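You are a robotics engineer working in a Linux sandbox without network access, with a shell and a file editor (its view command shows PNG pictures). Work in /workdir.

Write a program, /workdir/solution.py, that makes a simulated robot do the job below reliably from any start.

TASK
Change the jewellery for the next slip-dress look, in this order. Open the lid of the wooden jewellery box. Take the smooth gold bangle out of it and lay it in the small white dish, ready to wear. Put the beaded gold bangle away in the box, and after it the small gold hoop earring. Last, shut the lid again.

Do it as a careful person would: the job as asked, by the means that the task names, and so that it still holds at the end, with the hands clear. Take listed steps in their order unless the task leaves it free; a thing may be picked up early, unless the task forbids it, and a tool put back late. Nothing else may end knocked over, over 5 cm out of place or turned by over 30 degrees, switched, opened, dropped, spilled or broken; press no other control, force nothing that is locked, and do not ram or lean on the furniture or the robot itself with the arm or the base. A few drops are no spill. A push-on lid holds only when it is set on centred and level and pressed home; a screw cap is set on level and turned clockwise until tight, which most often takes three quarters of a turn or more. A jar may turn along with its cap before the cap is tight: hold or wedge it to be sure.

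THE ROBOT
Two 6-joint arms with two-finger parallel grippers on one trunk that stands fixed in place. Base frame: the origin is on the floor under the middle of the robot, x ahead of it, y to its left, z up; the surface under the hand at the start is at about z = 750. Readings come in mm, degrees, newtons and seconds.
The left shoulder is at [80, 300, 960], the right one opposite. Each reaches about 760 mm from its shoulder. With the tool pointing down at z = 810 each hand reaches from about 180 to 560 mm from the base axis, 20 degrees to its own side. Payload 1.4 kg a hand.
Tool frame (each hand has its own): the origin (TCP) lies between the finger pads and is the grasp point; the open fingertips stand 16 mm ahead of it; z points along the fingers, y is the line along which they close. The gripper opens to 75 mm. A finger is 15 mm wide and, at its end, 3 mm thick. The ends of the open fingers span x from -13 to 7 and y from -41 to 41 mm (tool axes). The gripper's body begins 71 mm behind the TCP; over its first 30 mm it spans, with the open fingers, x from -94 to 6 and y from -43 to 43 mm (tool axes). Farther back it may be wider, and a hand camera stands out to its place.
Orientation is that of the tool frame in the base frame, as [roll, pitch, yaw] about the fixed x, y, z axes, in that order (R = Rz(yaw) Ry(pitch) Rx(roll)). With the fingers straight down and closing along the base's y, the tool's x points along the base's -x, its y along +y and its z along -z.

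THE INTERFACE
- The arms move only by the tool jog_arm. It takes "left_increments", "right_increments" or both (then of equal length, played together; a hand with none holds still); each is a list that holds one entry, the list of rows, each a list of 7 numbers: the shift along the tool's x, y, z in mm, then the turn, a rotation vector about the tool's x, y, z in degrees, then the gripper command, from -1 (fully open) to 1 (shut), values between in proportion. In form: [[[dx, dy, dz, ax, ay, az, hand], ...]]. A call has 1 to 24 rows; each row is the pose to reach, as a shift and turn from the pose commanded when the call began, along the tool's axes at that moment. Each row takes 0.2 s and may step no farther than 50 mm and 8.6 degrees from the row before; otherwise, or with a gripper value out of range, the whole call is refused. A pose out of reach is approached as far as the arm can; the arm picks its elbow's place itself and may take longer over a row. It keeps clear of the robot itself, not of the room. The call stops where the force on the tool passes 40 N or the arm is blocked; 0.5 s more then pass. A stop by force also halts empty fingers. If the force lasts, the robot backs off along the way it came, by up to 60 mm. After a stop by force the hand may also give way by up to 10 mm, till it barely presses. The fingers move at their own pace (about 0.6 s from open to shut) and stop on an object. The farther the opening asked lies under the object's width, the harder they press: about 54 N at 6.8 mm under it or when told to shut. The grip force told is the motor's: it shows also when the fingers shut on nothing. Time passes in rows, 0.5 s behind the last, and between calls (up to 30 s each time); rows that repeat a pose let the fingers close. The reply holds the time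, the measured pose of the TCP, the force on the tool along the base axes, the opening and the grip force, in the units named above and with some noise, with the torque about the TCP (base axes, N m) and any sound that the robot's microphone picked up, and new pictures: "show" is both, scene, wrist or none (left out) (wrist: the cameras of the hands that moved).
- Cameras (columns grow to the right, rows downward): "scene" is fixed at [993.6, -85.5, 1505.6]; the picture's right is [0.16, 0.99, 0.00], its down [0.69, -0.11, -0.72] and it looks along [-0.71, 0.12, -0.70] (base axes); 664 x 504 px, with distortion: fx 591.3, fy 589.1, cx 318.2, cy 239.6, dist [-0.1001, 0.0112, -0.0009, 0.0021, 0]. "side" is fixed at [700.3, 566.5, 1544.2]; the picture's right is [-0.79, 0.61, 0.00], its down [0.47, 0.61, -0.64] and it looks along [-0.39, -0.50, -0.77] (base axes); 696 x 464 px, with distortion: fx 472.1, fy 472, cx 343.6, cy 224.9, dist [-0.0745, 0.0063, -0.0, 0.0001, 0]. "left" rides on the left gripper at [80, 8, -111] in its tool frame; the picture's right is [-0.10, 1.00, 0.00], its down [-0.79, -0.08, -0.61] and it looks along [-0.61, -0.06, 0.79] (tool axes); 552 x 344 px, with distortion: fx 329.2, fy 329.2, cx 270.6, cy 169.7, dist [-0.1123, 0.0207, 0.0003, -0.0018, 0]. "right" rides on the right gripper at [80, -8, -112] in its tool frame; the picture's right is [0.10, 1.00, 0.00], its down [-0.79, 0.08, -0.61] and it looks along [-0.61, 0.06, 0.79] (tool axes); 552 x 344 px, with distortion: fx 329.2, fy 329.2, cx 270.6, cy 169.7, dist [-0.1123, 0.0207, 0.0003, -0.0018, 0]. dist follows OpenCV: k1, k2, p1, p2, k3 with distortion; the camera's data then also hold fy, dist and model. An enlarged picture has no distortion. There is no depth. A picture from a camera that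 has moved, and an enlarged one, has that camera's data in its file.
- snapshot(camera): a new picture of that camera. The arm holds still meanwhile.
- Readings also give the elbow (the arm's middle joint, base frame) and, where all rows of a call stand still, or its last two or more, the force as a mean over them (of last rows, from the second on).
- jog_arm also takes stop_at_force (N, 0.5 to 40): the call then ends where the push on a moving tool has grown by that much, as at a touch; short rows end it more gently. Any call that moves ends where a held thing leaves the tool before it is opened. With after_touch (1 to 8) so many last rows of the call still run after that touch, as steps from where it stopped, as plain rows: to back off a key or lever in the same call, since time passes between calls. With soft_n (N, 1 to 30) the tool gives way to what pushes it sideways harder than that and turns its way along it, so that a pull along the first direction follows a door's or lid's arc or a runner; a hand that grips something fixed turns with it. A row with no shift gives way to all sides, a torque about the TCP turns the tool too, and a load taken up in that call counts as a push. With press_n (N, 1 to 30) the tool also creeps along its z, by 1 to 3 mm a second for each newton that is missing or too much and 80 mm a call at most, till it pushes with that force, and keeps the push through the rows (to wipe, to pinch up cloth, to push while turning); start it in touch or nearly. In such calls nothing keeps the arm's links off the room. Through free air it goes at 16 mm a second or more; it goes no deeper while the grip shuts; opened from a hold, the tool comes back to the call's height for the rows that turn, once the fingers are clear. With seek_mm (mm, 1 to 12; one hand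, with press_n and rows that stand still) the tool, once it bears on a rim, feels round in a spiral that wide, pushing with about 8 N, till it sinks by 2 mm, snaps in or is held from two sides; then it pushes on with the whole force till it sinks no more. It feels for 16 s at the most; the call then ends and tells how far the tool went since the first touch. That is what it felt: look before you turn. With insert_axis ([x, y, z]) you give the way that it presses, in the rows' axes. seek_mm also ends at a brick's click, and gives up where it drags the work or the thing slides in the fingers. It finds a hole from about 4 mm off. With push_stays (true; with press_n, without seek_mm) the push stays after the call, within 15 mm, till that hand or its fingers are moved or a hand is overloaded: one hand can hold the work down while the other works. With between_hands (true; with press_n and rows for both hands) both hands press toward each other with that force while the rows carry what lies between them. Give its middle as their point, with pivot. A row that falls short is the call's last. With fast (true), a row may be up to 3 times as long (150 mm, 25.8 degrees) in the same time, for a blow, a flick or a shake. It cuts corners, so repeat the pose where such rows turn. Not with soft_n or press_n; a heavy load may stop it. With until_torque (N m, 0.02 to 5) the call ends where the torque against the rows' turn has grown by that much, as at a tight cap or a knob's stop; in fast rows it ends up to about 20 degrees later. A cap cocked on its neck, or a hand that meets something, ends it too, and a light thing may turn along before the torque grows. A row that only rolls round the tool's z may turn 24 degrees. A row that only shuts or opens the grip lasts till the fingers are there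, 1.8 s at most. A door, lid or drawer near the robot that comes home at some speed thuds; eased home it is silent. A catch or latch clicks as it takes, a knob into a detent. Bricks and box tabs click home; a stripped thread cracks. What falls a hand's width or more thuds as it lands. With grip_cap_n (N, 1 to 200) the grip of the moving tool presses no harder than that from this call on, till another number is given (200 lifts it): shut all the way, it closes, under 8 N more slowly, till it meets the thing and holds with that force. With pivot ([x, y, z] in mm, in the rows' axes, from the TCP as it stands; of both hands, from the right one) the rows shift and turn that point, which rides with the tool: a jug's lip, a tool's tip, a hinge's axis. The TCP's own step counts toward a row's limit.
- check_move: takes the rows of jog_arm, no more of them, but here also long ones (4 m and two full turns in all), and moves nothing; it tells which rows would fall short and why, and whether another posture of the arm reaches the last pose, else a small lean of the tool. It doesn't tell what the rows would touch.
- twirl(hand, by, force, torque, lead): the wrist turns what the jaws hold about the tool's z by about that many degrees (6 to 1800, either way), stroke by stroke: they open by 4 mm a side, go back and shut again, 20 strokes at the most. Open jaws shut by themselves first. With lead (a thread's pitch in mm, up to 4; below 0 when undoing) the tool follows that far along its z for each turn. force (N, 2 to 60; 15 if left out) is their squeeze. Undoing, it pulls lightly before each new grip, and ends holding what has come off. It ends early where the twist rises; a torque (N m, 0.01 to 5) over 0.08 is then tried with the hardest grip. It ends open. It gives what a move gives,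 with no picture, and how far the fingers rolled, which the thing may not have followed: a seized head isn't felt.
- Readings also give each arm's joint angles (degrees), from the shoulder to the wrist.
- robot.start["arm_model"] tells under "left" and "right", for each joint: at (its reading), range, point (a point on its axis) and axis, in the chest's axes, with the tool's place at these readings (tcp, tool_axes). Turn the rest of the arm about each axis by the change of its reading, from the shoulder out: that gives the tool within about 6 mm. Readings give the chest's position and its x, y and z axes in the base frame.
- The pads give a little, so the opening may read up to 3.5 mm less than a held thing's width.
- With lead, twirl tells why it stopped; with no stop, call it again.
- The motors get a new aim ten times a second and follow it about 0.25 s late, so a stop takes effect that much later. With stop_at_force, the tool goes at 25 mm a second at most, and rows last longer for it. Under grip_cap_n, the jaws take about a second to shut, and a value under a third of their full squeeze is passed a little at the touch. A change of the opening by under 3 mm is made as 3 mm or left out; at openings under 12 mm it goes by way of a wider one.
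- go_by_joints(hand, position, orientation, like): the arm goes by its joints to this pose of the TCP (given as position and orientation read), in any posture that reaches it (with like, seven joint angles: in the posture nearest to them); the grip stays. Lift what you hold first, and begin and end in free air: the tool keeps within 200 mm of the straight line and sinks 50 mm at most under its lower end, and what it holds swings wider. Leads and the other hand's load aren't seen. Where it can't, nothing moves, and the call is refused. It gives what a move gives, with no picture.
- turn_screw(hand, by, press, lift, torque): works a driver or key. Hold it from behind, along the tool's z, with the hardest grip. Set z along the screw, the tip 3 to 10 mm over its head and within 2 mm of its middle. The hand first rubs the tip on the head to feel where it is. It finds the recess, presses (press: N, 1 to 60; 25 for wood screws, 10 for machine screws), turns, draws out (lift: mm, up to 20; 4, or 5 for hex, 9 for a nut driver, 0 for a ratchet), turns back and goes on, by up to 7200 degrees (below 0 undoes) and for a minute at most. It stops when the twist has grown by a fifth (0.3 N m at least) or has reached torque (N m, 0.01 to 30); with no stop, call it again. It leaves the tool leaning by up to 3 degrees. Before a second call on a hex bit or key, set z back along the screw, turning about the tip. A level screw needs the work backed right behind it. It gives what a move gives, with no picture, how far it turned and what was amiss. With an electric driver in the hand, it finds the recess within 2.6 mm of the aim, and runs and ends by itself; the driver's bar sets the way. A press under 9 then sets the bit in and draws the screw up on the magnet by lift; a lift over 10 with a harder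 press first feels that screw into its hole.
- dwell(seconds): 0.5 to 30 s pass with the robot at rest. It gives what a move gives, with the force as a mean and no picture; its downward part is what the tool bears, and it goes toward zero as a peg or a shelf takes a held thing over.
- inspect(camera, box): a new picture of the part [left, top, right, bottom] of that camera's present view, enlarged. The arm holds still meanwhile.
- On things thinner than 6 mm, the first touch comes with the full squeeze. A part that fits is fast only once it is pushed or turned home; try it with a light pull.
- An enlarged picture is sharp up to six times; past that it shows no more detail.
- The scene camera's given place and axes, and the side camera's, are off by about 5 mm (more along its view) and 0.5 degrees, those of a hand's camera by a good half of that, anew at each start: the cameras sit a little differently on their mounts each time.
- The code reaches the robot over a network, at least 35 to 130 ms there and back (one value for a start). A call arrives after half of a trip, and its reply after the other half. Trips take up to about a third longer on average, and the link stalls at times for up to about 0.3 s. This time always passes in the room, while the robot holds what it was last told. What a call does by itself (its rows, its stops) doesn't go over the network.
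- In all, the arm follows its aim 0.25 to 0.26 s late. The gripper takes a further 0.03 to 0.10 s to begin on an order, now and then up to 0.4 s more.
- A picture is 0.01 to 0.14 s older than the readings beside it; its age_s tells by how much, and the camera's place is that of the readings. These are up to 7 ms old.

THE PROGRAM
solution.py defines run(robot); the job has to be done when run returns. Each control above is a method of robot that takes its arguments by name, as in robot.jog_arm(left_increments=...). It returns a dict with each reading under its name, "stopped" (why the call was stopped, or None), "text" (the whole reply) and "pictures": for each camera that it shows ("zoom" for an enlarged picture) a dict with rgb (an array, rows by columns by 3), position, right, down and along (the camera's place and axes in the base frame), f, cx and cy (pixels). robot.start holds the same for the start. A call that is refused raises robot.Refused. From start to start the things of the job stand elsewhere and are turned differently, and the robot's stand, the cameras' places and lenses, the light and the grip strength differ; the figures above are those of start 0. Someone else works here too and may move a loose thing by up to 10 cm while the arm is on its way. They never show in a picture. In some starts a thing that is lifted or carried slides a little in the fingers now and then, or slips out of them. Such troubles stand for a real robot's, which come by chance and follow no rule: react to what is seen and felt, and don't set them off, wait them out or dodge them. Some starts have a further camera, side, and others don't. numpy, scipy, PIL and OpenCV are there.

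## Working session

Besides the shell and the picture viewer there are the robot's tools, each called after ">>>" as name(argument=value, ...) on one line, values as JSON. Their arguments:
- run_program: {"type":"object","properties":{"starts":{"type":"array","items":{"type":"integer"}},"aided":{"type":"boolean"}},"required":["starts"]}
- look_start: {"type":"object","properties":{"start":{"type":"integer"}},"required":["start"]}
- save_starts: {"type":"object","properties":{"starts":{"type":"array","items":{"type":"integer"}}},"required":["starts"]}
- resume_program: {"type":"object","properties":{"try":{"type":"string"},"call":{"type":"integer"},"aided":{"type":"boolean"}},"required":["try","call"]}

Start 0 reads:
time: 0.0
left_position: [398.7, 300.7, 885.0]
left_orientation: [-179.6, 0.3, -180.0]
left_contact_force: [0.4, 0.5, 0.1]
left_wrist_torque: [0.0, 0.04, 0.0]
left_opening: 75.1
left_finger_force: 0.0
left_joint angles: [-0.3, 26.7, 0.0, 93.2, 59.7, 89.6, -0.3]
left_elbow: [199.1, 300.8, 1196.0]
right_position: [396.4, -301.2, 883.8]
right_orientation: [179.7, -0.1, -180.0]
right_contact_force: [-0.2, -0.3, 0.6]
right_wrist_torque: [0.01, 0.01, 0.02]
right_opening: 75.1
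right_finger_force: 0.1
right_joint angles: [-0.3, 26.8, 0.0, 93.4, 59.9, 89.7, -0.3]
right_elbow: [199.0, -300.9, 1196.0]
chest position: [0.0, -0.1, 960.0]
chest axes: [[1.0, 0.0, 0.0], [0.0, 1.0, 0.0], [0.0, 0.0, 1.0]]
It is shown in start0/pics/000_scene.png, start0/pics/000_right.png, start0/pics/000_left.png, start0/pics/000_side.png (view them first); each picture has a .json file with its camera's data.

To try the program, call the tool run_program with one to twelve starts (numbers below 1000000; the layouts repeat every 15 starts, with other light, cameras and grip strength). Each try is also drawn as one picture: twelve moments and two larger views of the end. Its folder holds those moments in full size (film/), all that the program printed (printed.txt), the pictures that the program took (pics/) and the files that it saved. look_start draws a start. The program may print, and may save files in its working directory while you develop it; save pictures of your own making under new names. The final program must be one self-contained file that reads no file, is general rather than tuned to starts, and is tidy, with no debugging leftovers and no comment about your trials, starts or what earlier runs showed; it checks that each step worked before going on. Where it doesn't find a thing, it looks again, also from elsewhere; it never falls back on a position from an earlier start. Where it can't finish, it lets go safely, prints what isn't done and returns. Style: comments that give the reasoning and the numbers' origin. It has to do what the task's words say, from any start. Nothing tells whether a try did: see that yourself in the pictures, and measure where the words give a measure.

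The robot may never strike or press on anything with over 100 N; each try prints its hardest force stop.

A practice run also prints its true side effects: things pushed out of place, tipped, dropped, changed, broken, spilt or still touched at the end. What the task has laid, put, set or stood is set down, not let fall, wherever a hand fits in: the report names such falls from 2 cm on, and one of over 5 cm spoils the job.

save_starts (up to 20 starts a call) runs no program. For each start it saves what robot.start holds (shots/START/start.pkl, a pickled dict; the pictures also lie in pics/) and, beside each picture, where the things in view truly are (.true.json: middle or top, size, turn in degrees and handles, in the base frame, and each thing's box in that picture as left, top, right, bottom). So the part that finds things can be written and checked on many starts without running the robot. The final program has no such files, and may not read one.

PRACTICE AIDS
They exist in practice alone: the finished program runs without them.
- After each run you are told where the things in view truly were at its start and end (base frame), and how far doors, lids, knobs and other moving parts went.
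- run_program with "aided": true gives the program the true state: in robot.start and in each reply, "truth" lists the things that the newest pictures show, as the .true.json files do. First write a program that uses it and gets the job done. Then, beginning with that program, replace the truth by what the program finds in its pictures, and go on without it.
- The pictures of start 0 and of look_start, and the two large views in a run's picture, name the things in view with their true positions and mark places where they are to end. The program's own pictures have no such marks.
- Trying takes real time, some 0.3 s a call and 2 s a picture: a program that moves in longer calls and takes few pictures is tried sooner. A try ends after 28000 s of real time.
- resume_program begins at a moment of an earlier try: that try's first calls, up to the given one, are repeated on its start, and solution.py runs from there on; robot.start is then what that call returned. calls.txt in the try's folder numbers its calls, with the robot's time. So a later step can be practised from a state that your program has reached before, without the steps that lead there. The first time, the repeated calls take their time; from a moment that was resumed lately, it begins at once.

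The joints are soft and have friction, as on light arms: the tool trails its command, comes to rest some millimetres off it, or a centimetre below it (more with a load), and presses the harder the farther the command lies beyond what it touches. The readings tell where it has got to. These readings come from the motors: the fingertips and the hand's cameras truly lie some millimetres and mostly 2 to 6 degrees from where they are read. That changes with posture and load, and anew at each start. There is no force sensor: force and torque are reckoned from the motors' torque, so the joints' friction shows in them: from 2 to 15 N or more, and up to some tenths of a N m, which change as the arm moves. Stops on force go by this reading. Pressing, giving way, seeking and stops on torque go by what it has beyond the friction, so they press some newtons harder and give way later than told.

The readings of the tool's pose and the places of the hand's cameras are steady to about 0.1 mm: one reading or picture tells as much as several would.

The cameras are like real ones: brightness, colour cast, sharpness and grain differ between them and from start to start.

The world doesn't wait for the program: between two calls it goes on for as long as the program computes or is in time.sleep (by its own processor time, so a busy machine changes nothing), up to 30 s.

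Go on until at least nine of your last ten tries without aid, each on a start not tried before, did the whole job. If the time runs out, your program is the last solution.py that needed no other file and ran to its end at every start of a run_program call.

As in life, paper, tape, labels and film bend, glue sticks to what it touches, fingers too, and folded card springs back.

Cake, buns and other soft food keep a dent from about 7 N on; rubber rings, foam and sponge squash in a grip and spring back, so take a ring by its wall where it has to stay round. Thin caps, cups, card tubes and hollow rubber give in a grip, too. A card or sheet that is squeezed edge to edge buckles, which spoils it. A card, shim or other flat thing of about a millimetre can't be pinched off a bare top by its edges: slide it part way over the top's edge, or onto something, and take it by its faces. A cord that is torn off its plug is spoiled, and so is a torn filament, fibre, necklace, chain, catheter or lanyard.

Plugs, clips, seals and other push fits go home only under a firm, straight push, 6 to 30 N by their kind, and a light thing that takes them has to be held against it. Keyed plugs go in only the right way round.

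```bash
cd /workdir; ls -laR . | head -50; cat start0/pics/*.json; nproc; python3 -c "import cv2, scipy, numpy; print(cv2.__version__, scipy.__version__, numpy.__version__)"
```

```text
.:
total 16
drwxr-xr-x  4 agent agent 4096 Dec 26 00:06 .
drwxr-xr-x 22 root  root  4096 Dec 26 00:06 ..
drwxr-xr-x  2 agent agent 4096 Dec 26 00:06 pics
drwxr-xr-x  3 agent agent 4096 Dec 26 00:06 start0

./pics:
total 8
drwxr-xr-x 2 agent agent 4096 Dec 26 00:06 .
drwxr-xr-x 4 agent agent 4096 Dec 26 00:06 ..

./start0:
total 12
drwxr-xr-x 3 agent agent 4096 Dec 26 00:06 .
drwxr-xr-x 4 agent agent 4096 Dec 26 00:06 ..
drwxr-xr-x 2 agent agent 4096 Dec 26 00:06 pics

./start0/pics:
total 1444
drwxr-xr-x 2 agent agent   4096 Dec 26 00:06 .
drwxr-xr-x 3 agent agent   4096 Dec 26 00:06 ..
-rw-r--r-- 1 agent agent    275 Jan  1  1970 000_left.json
-rw-r--r-- 1 agent agent 207978 Jan  1  1970 000_left.png
-rw-r--r-- 1 agent agent    275 Jan  1  1970 000_right.json
-rw-r--r-- 1 agent agent 259693 Jan  1  1970 000_right.png
-rw-r--r-- 1 agent agent    274 Jan  1  1970 000_scene.json
-rw-r--r-- 1 agent agent 443778 Jan  1  1970 000_scene.png
-rw-r--r-- 1 agent agent    272 Jan  1  1970 000_side.json
-rw-r--r-- 1 agent agent 535404 Jan  1  1970 000_side.png
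{"position": [316.9, 309.0, 996.6], "right": [0.0961, 0.9953, -0.0071], "down": [0.7833, -0.0712, 0.6175], "along": [0.6141, -0.065, -0.7865], "f": 329.2, "cx": 270.6, "cy": 169.7, "fy": 329.2, "dist": [-0.1123, 0.0207, 0.0003, -0.0018, 0], "model": "radial", "age_s": 0.097}{"position": [316.8, -309.6, 995.8], "right": [-0.0979, 0.9952, 0.0055], "down": [0.7879, 0.0742, 0.6113], "along": [0.6079, 0.0641, -0.7914], "f": 329.2, "cx": 270.6, "cy": 169.7, "fy": 329.2, "dist": [-0.1123, 0.0207, 0.0003, -0.0018, 0], "model": "radial", "age_s": 0.084}{"position": [993.6, -85.5, 1505.6], "right": [0.1633, 0.9866, 0.0], "down": [0.6873, -0.1138, -0.7174], "along": [-0.7077, 0.1172, -0.6967], "f": 591.3, "cx": 318.2, "cy": 239.6, "fy": 589.1, "dist": [-0.1001, 0.0112, -0.0009, 0.0021, 0], "model": "radial", "age_s": 0.092}{"position": [700.3, 566.5, 1544.2], "right": [-0.7943, 0.6075, 0.0], "down": [0.4692, 0.6135, -0.6351], "along": [-0.3859, -0.5045, -0.7724], "f": 472.1, "cx": 343.6, "cy": 224.9, "fy": 472.0, "dist": [-0.0745, 0.0063, -0.0, 0.0001, 0], "model": "radial", "age_s": 0.094}2
4.12.0 1.16.1 2.3.5
```

View /workdir/start0/pics/000_scene.png

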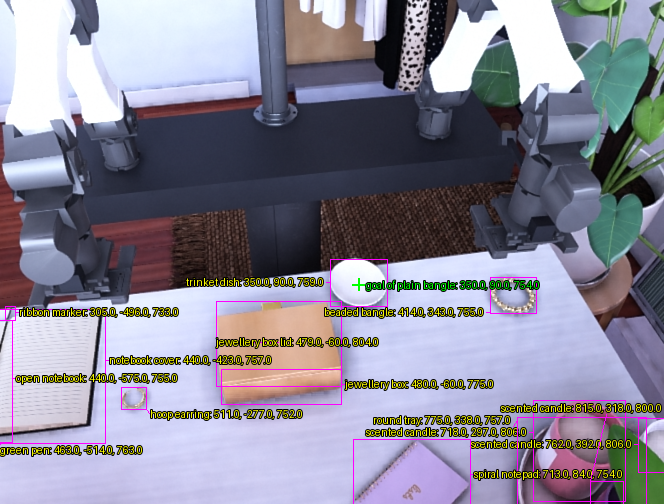

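View /workdir/start0/pics/000_right.png

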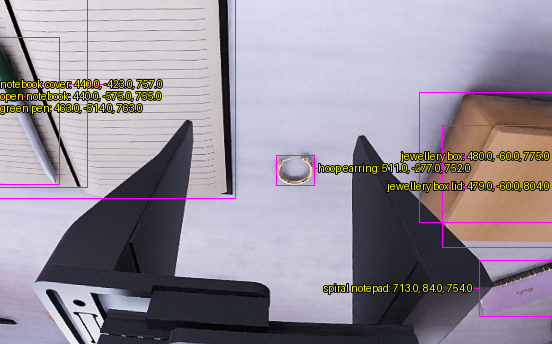

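View /workdir/start0/pics/000_left.png

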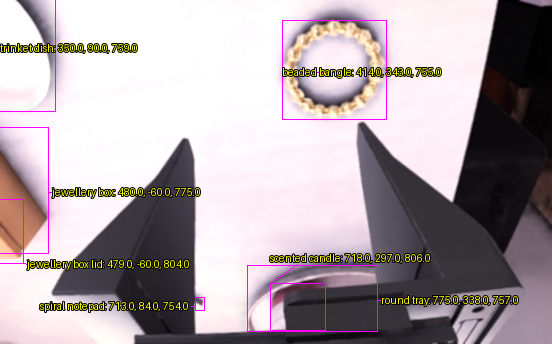

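View /workdir/start0/pics/000_side.png

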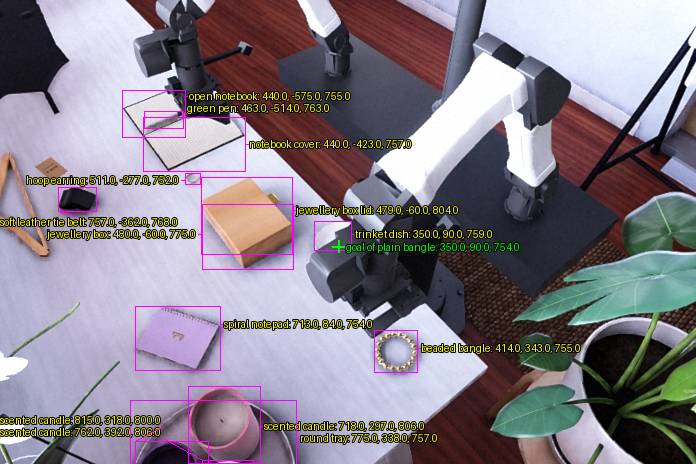

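>>> save_starts(starts=[0,1,2,3,4,5,6,7,8,9,10,11,12,13,14,15,16,17,18,19])

```text
shots/0: start.pkl, pics/000_scene.true.json, pics/000_right.true.json, pics/000_left.true.json, pics/000_side.true.json
shots/1: start.pkl, pics/000_scene.true.json, pics/000_right.true.json, pics/000_left.true.json, pics/000_side.true.json
shots/2: start.pkl, pics/000_scene.true.json, pics/000_right.true.json, pics/000_left.true.json, pics/000_side.true.json
shots/3: start.pkl, pics/000_scene.true.json, pics/000_right.true.json, pics/000_left.true.json, pics/000_side.true.json
shots/4: start.pkl, pics/000_scene.true.json, pics/000_right.true.json, pics/000_left.true.json, pics/000_side.true.json
shots/5: start.pkl, pics/000_scene.true.json, pics/000_right.true.json, pics/000_left.true.json, pics/000_side.true.json
shots/6: start.pkl, pics/000_scene.true.json, pics/000_right.true.json, pics/000_left.true.json, pics/000_side.true.json
shots/7: start.pkl, pics/000_scene.true.json, pics/000_right.true.json, pics/000_left.true.json, pics/000_side.true.json
shots/8: start.pkl, pics/000_scene.true.json, pics/000_right.true.json, pics/000_left.true.json, pics/000_side.true.json
shots/9: start.pkl, pics/000_scene.true.json, pics/000_right.true.json, pics/000_left.true.json, pics/000_side.true.json
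shots/10: start.pkl, pics/000_scene.true.json, pics/000_right.true.json, pics/000_left.true.json, pics/000_side.true.json
shots/11: start.pkl, pics/000_scene.true.json, pics/000_right.true.json, pics/000_left.true.json, pics/000_side.true.json
shots/12: start.pkl, pics/000_scene.true.json, pics/000_right.true.json, pics/000_left.true.json, pics/000_side.true.json
shots/13: start.pkl, pics/000_scene.true.json, pics/000_right.true.json, pics/000_left.true.json, pics/000_side.true.json
shots/14: start.pkl, pics/000_scene.true.json, pics/000_right.true.json, pics/000_left.true.json, pics/000_side.true.json
shots/15: start.pkl, pics/000_scene.true.json, pics/000_right.true.json, pics/000_left.true.json, pics/000_side.true.json
shots/16: start.pkl, pics/000_scene.true.json, pics/000_right.true.json, pics/000_left.true.json, pics/000_side.true.json
shots/17: start.pkl, pics/000_scene.true.json, pics/000_right.true.json, pics/000_left.true.json, pics/000_side.true.json
shots/18: start.pkl, pics/000_scene.true.json, pics/000_right.true.json, pics/000_left.true.json, pics/000_side.true.json
shots/19: start.pkl, pics/000_scene.true.json, pics/000_right.true.json, pics/000_left.true.json, pics/000_side.true.json
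```

```bash
cd /workdir; ls shots/0/pics; cat shots/0/pics/000_scene.true.json; echo; python3 -c "
import pickle
s=pickle.load(open('shots/0/start.pkl','rb'))
for k,v in s.items():
    if k=='pictures':
        for c,p in v.items(): print(c,{a:(b if a!='rgb' else b.shape) for a,b in p.items()})
    else: print(k,':',v)
"
```

```text
000_left.json
000_left.png
000_left.true.json
000_right.json
000_right.png
000_right.true.json
000_scene.json
000_scene.png
000_scene.true.json
000_side.json
000_side.png
000_side.true.json
{"time_s": 0.0, "things": [{"name": "jewellery box lid", "centre": [479.0, -60.0, 804.0], "handles": [[411.0, -60.0, 804.0]], "moves": "turns", "axis": [0.0, 1.0, 0.0], "pivot": [540.0, -60.0, 800.0], "now": -0.0, "shut_open": [0.0, 105.0], "box": [216, 301, 341, 386]}, {"name": "trinket dish", "top": [350.0, 90.0, 754.0], "size": [64.0, 55.0], "yaw": -174.0}, {"name": "beaded bangle", "centre": [414.0, 343.0, 755.0], "size": [83.0, 83.0, 14.0], "yaw": -42.0, "tilt": 0, "foot_top_z": [748.0, 763.0], "box": [490, 277, 536, 313]}, {"name": "hoop earring", "centre": [511.0, -277.0, 752.0], "size": [35.0, 38.0, 6.0], "yaw": -162.0, "tilt": 0, "foot_top_z": [749.0, 755.0], "box": [121, 387, 146, 409]}, {"name": "notebook cover", "centre": [440.0, -423.0, 757.0], "handles": [[440.0, -343.0, 754.0]], "moves": "turns", "axis": [1.0, 0.0, 0.0], "pivot": [440.0, -495.0, 764.0], "now": 0.0, "shut_open": [178.0, 0.0], "box": [-22, 309, 105, 443]}, {"name": "green pen", "centre": [463.0, -514.0, 763.0], "size": [143.0, 13.0, 11.0], "yaw": -1.0, "tilt": 31, "foot_top_z": [754.0, 771.0], "box": [-36, 345, -8, 427]}, {"name": "trinket dish", "centre": [350.0, 90.0, 759.0], "size": [108.0, 92.0, 18.0], "yaw": -174.0, "tilt": 0, "foot_top_z": [750.0, 768.0], "box": [330,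 259, 387, 306]}, {"name": "ribbon marker", "centre": [305.0, -496.0, 733.0], "corners": [[297.0, -496.0, 737.0], [297.0, -496.0, 737.0], [332.0, -497.0, 756.0], [332.0, -497.0, 756.0]], "top_z": 756.0, "box": [5, 306, 15, 320]}, {"name": "jewellery box", "centre": [480.0, -60.0, 775.0], "size": [120.0, 170.0, 50.0], "yaw": 0.0, "tilt": 0, "foot_top_z": [750.0, 800.0], "box": [221, 369, 341, 404]}, {"name": "open notebook", "centre": [440.0, -575.0, 755.0], "size": [214.0, 156.0, 9.0], "yaw": 0.0, "tilt": 0, "foot_top_z": [750.0, 759.0], "box": [-37, 320, 12, 442]}, {"name": "scented candle", "centre": [718.0, 297.0, 806.0], "size": [88.0, 88.0, 100.0], "yaw": -40.0, "tilt": 0, "foot_top_z": [756.0, 856.0], "box": [533, 400, 625, 501]}, {"name": "soft leather tie belt", "centre": [757.0, -362.0, 768.0], "corners": [[742.0, -324.0, 758.0], [717.0, -355.0, 761.0], [775.0, -402.0, 764.0], [797.0, -367.0, 771.0]], "top_z": 790.0, "own_corners": [[744.0, -378.0, 779.0], [769.0, -347.0, 776.0], [762.0, -343.0, 754.0], [737.0, -373.0, 754.0]], "lies_open": 0.08}, {"name": "scented candle", "centre": [762.0, 392.0, 806.0], "size": [86.0, 86.0, 100.0], "yaw": 0.0, "tilt": 0, "foot_top_z": [756.0, 856.0], "box": [638, 418, 673, 472]}, {"name": "round tray", "centre": [775.0, 338.0, 757.0], "size": [252.0, 249.0, 15.0], "yaw": 0.0, "tilt": 0, "foot_top_z": [750.0, 765.0], "box": [517, 417, 646, 511]}, {"name": "spiral notepad", "centre": [713.0, 84.0, 754.0], "size": [125.0, 88.0, 9.0], "yaw": -55.0, "tilt": 0, "foot_top_z": [750.0, 759.0], "box": [353, 439, 470, 514]}, {"name": "scented candle", "centre": [815.0, 318.0, 800.0], "size": [86.0, 86.0, 88.0], "yaw": -75.0, "tilt": 0, "foot_top_z": [756.0, 844.0], "box": [590, 481, 623, 508]}]}
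stopped : None
text : time: 0.0
left_position: [398.7, 300.7, 885.0]
left_orientation: [-179.6, 0.3, -180.0]
left_contact_force: [0.4, 0.5, 0.1]
left_wrist_torque: [0.0, 0.04, 0.0]
left_opening: 75.1
left_finger_force: 0.0
left_joint angles: [-0.3, 26.7, 0.0, 93.2, 59.7, 89.6, -0.3]
left_elbow: [199.1, 300.8, 1196.0]
right_position: [396.4, -301.2, 883.8]
right_orientation: [179.7, -0.1, -180.0]
right_contact_force: [-0.2, -0.3, 0.6]
right_wrist_torque: [0.01, 0.01, 0.02]
right_opening: 75.1
right_finger_force: 0.1
right_joint angles: [-0.3, 26.8, 0.0, 93.4, 59.9, 89.7, -0.3]
right_elbow: [199.0, -300.9, 1196.0]
chest position: [0.0, -0.1, 960.0]
chest axes: [[1.0, 0.0, 0.0], [0.0, 1.0, 0.0], [0.0, 0.0, 1.0]]
time : 0.0
left_position : [398.7, 300.7, 885.0]
left_orientation : [-179.6, 0.3, -180.0]
left_contact_force : [0.4, 0.5, 0.1]
left_wrist_torque : [0.0, 0.04, 0.0]
left_opening : 75.1
left_finger_force : 0.0
left_joint angles : [-0.3, 26.7, 0.0, 93.2, 59.7, 89.6, -0.3]
left_elbow : [199.1, 300.8, 1196.0]
right_position : [396.4, -301.2, 883.8]
right_orientation : [179.7, -0.1, -180.0]
right_contact_force : [-0.2, -0.3, 0.6]
right_wrist_torque : [0.01, 0.01, 0.02]
right_opening : 75.1
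right_finger_force : 0.1
right_joint angles : [-0.3, 26.8, 0.0, 93.4, 59.9, 89.7, -0.3]
right_elbow : [199.0, -300.9, 1196.0]
chest position : [0.0, -0.1, 960.0]
chest axes : [[1.0, 0.0, 0.0], [0.0, 1.0, 0.0], [0.0, 0.0, 1.0]]
scene {'position': array([ 993.6,  -85.5, 1505.6]), 'right': array([0.1633, 0.9866, 0.    ]), 'down': array([ 0.6873, -0.1138, -0.7174]), 'along': array([-0.7077,  0.1172, -0.6967]), 'f': 591.3, 'cx': 318.2, 'cy': 239.6, 'fy': 589.1, 'dist': array([-0.1001,  0.0112, -0.0009,  0.0021,  0.    ]), 'model': 'radial', 'age_s': 0.092, 'rgb': (504, 664, 3)}
right {'position': array([ 316.8, -309.6,  995.8]), 'right': array([-0.0979,  0.9952,  0.0055]), 'down': array([0.7879, 0.0742, 0.6113]), 'along': array([ 0.6079,  0.0641, -0.7914]), 'f': 329.2, 'cx': 270.6, 'cy': 169.7, 'fy': 329.2, 'dist': array([-0.1123,  0.0207,  0.0003, -0.0018,  0.    ]), 'model': 'radial', 'age_s': 0.084, 'rgb': (344, 552, 3)}
left {'position': array([316.9, 309. , 996.6]), 'right': array([ 0.0961,  0.9953, -0.0071]), 'down': array([ 0.7833, -0.0712,  0.6175]), 'along': array([ 0.6141, -0.065 , -0.7865]), 'f': 329.2, 'cx': 270.6, 'cy': 169.7, 'fy': 329.2, 'dist': array([-0.1123,  0.0207,  0.0003, -0.0018,  0.    ]), 'model': 'radial', 'age_s': 0.097, 'rgb': (344, 552, 3)}
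side {'position': array([ 700.3,  566.5, 1544.2]), 'right': array([-0.7943,  0.6075,  0.    ]), 'down': array([ 0.4692,  0.6135, -0.6351]), 'along': array([-0.3859, -0.5045, -0.7724]), 'f': 472.1, 'cx': 343.6, 'cy': 224.9, 'fy': 472.0, 'dist': array([-0.0745,  0.0063, -0.    ,  0.0001,  0.    ]), 'model': 'radial', 'age_s': 0.094, 'rgb': (464, 696, 3)}
arm_model : {'left': {'at': [-0.31, 26.73, 0.0, 93.23, 59.71, 89.57, -0.3], 'range': [[-148.0, 173.0], [-88.0, 118.0], [0.0, 0.0], [2.0, 175.0], [-88.0, 88.0], [2.0, 178.0], [-118.0, 118.0]], 'point': [[60.0, 300.0, -40.9], [80.0, 300.1, 0.0], [80.0, 300.1, 0.0], [198.7, 300.7, 235.8], [441.0, 302.1, 165.4], [480.9, 302.3, 91.7], [441.6, 301.8, 56.1]], 'axis': [[0.0, 0.0, -1.0], [-0.0055, 1.0, 0.0], [0.0, 0.0, 0.0], [-0.0055, 1.0, 0.0], [-0.0055, 1.0, 0.0], [1.0, 0.0055, 0.0058], [-0.0058, 0.0074, 1.0]], 'slides': [False, False, False, False, False, False, False], 'tcp': [398.4, 300.8, -75.1], 'tool_axes': [[-1.0, -0.0003, -0.0058], [-0.0002, 1.0, -0.0074], [0.0058, -0.0074, -1.0]]}, 'right': {'at': [-0.3, 26.82, 0.0, 93.38, 59.92, 89.67, -0.26], 'range': [[-148.0, 173.0], [-88.0, 118.0], [0.0, 0.0], [2.0, 175.0], [-88.0, 88.0], [2.0, 178.0], [-118.0, 118.0]], 'point': [[60.0, -300.0, -40.9], [80.0, -300.1, 0.0], [80.0, -300.1, 0.0], [199.1, -300.7, 235.6], [441.0, -302.0, 164.2], [480.4, -302.2, 90.1], [440.8, -301.8, 54.9]], 'axis': [[0.0, 0.0, 1.0], [0.0052, 1.0, 0.0], [0.0, 0.0, 0.0], [0.0052, 1.0, 0.0], [0.0052, 1.0, 0.0], [-1.0, 0.0052, 0.0021], [-0.0021, 0.0057, -1.0]], 'slides': [False, False, False, False, False, False, False], 'tcp': [396.5, -301.0, -76.0], 'tool_axes': [[-1.0, 0.0008, 0.0021], [0.0008, 1.0, 0.0057], [-0.0021, 0.0057, -1.0]]}}
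```

```bash
cd /workdir; cat > sheet.py <<'E'
import pickle,cv2,numpy as np,sys
ims=[]
for i in range(20):
    s=pickle.load(open(f'shots/{i}/start.pkl','rb'))
    im=s['pictures']['scene']['rgb'][...,::-1].copy()
    print(i,im.shape,list(s['pictures']),s['pictures']['scene']['position'],s['left_position'],s['right_position'],s['chest position'])
    im=cv2.resize(im,(664,504))
    cv2.putText(im,str(i),(10,30),0,1,(0,255,0),2)
    ims.append(im)
for k in range(0,18,6):
    cv2.imwrite(f'/tmp/sheet{k//6}.png',np.vstack([np.hstack(ims[k:k+3]),np.hstack(ims[k+3:k+6])]))
E
python3 sheet.py
```

```text
0 (504, 664, 3) ['scene', 'right', 'left', 'side'] [ 993.6  -85.5 1505.6] [398.7, 300.7, 885.0] [396.4, -301.2, 883.8] [0.0, -0.1, 960.0]
1 (504, 664, 3) ['scene', 'right', 'left', 'side'] [ 939.6  222.5 1594.9] [394.7, 300.8, 889.2] [397.8, -299.7, 883.9] [-0.0, -0.2, 960.1]
2 (504, 664, 3) ['scene', 'right', 'left', 'side'] [ -802.8 -1384.9  2114. ] [397.1, 297.5, 885.6] [397.9, -302.7, 884.4] [-0.1, 0.1, 960.0]
3 (504, 664, 3) ['scene', 'right', 'left', 'side'] [ 990.9 -330.8 1871.8] [397.8, 300.4, 885.6] [397.5, -299.3, 884.1] [-0.0, 0.2, 959.9]
4 (504, 664, 3) ['scene', 'right', 'left', 'side'] [ 884.2  134.6 1539.2] [397.8, 302.9, 885.7] [398.4, -302.9, 884.6] [0.0, -0.1, 960.1]
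5 (504, 664, 3) ['scene', 'right', 'left', 'side'] [ 757.4 -356.3 1555.4] [398.0, 299.6, 884.5] [396.7, -302.7, 884.4] [0.1, -0.1, 959.9]
6 (504, 664, 3) ['scene', 'right', 'left', 'side'] [ 747.8 -414.3 1520.4] [396.5, 298.9, 885.2] [398.2, -299.5, 884.5] [-0.0, -0.1, 960.0]
7 (504, 664, 3) ['scene', 'right', 'left', 'side'] [ 898.3  475.8 1483. ] [398.5, 300.3, 885.2] [397.3, -300.2, 884.5] [0.1, -0.0, 959.9]
8 (504, 664, 3) ['scene', 'right', 'left', 'side'] [ 925.3  -94.9 1656.4] [393.4, 299.8, 892.4] [398.8, -301.4, 884.5] [-0.1, -0.1, 960.0]
9 (504, 664, 3) ['scene', 'right', 'left', 'side'] [ 787.2  305.2 1650.7] [398.1, 300.5, 885.6] [397.2, -300.9, 884.3] [0.1, -0.0, 960.0]
10 (504, 664, 3) ['scene', 'right', 'left', 'side'] [ 959.5 -278.4 1428.9] [397.5, 299.4, 885.0] [397.1, -302.6, 884.5] [-0.0, 0.0, 959.9]
11 (504, 664, 3) ['scene', 'right', 'left', 'side'] [ 926.6 -728.  1661.6] [393.2, 298.5, 892.3] [397.8, -302.9, 884.7] [-0.1, 0.2, 960.1]
12 (504, 664, 3) ['scene', 'right', 'left', 'side'] [ 911.2 -462.3 1452.5] [396.1, 300.6, 887.1] [398.3, -303.2, 884.7] [0.0, 0.2, 959.7]
13 (504, 664, 3) ['scene', 'right', 'left', 'side'] [ 743.5 -503.  1465.5] [397.6, 297.4, 885.7] [397.3, -303.1, 884.7] [0.2, -0.1, 959.8]
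14 (504, 664, 3) ['scene', 'right', 'left', 'side'] [ 826.   -76.7 1639.7] [394.2, 299.4, 887.3] [399.9, -299.6, 884.9] [-0.0, 0.1, 959.9]
15 (504, 664, 3) ['scene', 'right', 'left', 'side'] [ 865.3  600.4 1362.5] [398.4, 298.7, 885.2] [396.8, -302.6, 884.3] [0.0, 0.1, 960.0]
16 (504, 664, 3) ['scene', 'right', 'left', 'side'] [1001.2 -179.1 1519.9] [394.5, 300.0, 889.2] [397.5, -299.2, 883.8] [-0.1, 0.0, 959.9]
17 (504, 664, 3) ['scene', 'right', 'left', 'side'] [ -735.8 -1369.   2189.1] [396.7, 300.5, 885.1] [397.9, -302.8, 884.4] [-0.1, -0.1, 960.1]
18 (504, 664, 3) ['scene', 'right', 'left', 'side'] [ 867.2  288.8 1543.6] [397.9, 300.0, 885.2] [397.3, -301.6, 884.4] [0.1, 0.0, 960.0]
19 (504, 664, 3) ['scene', 'right', 'left', 'side'] [ 887.7  351.  1440.6] [397.9, 299.5, 884.9] [398.6, -302.6, 884.7] [-0.0, 0.2, 959.9]
```

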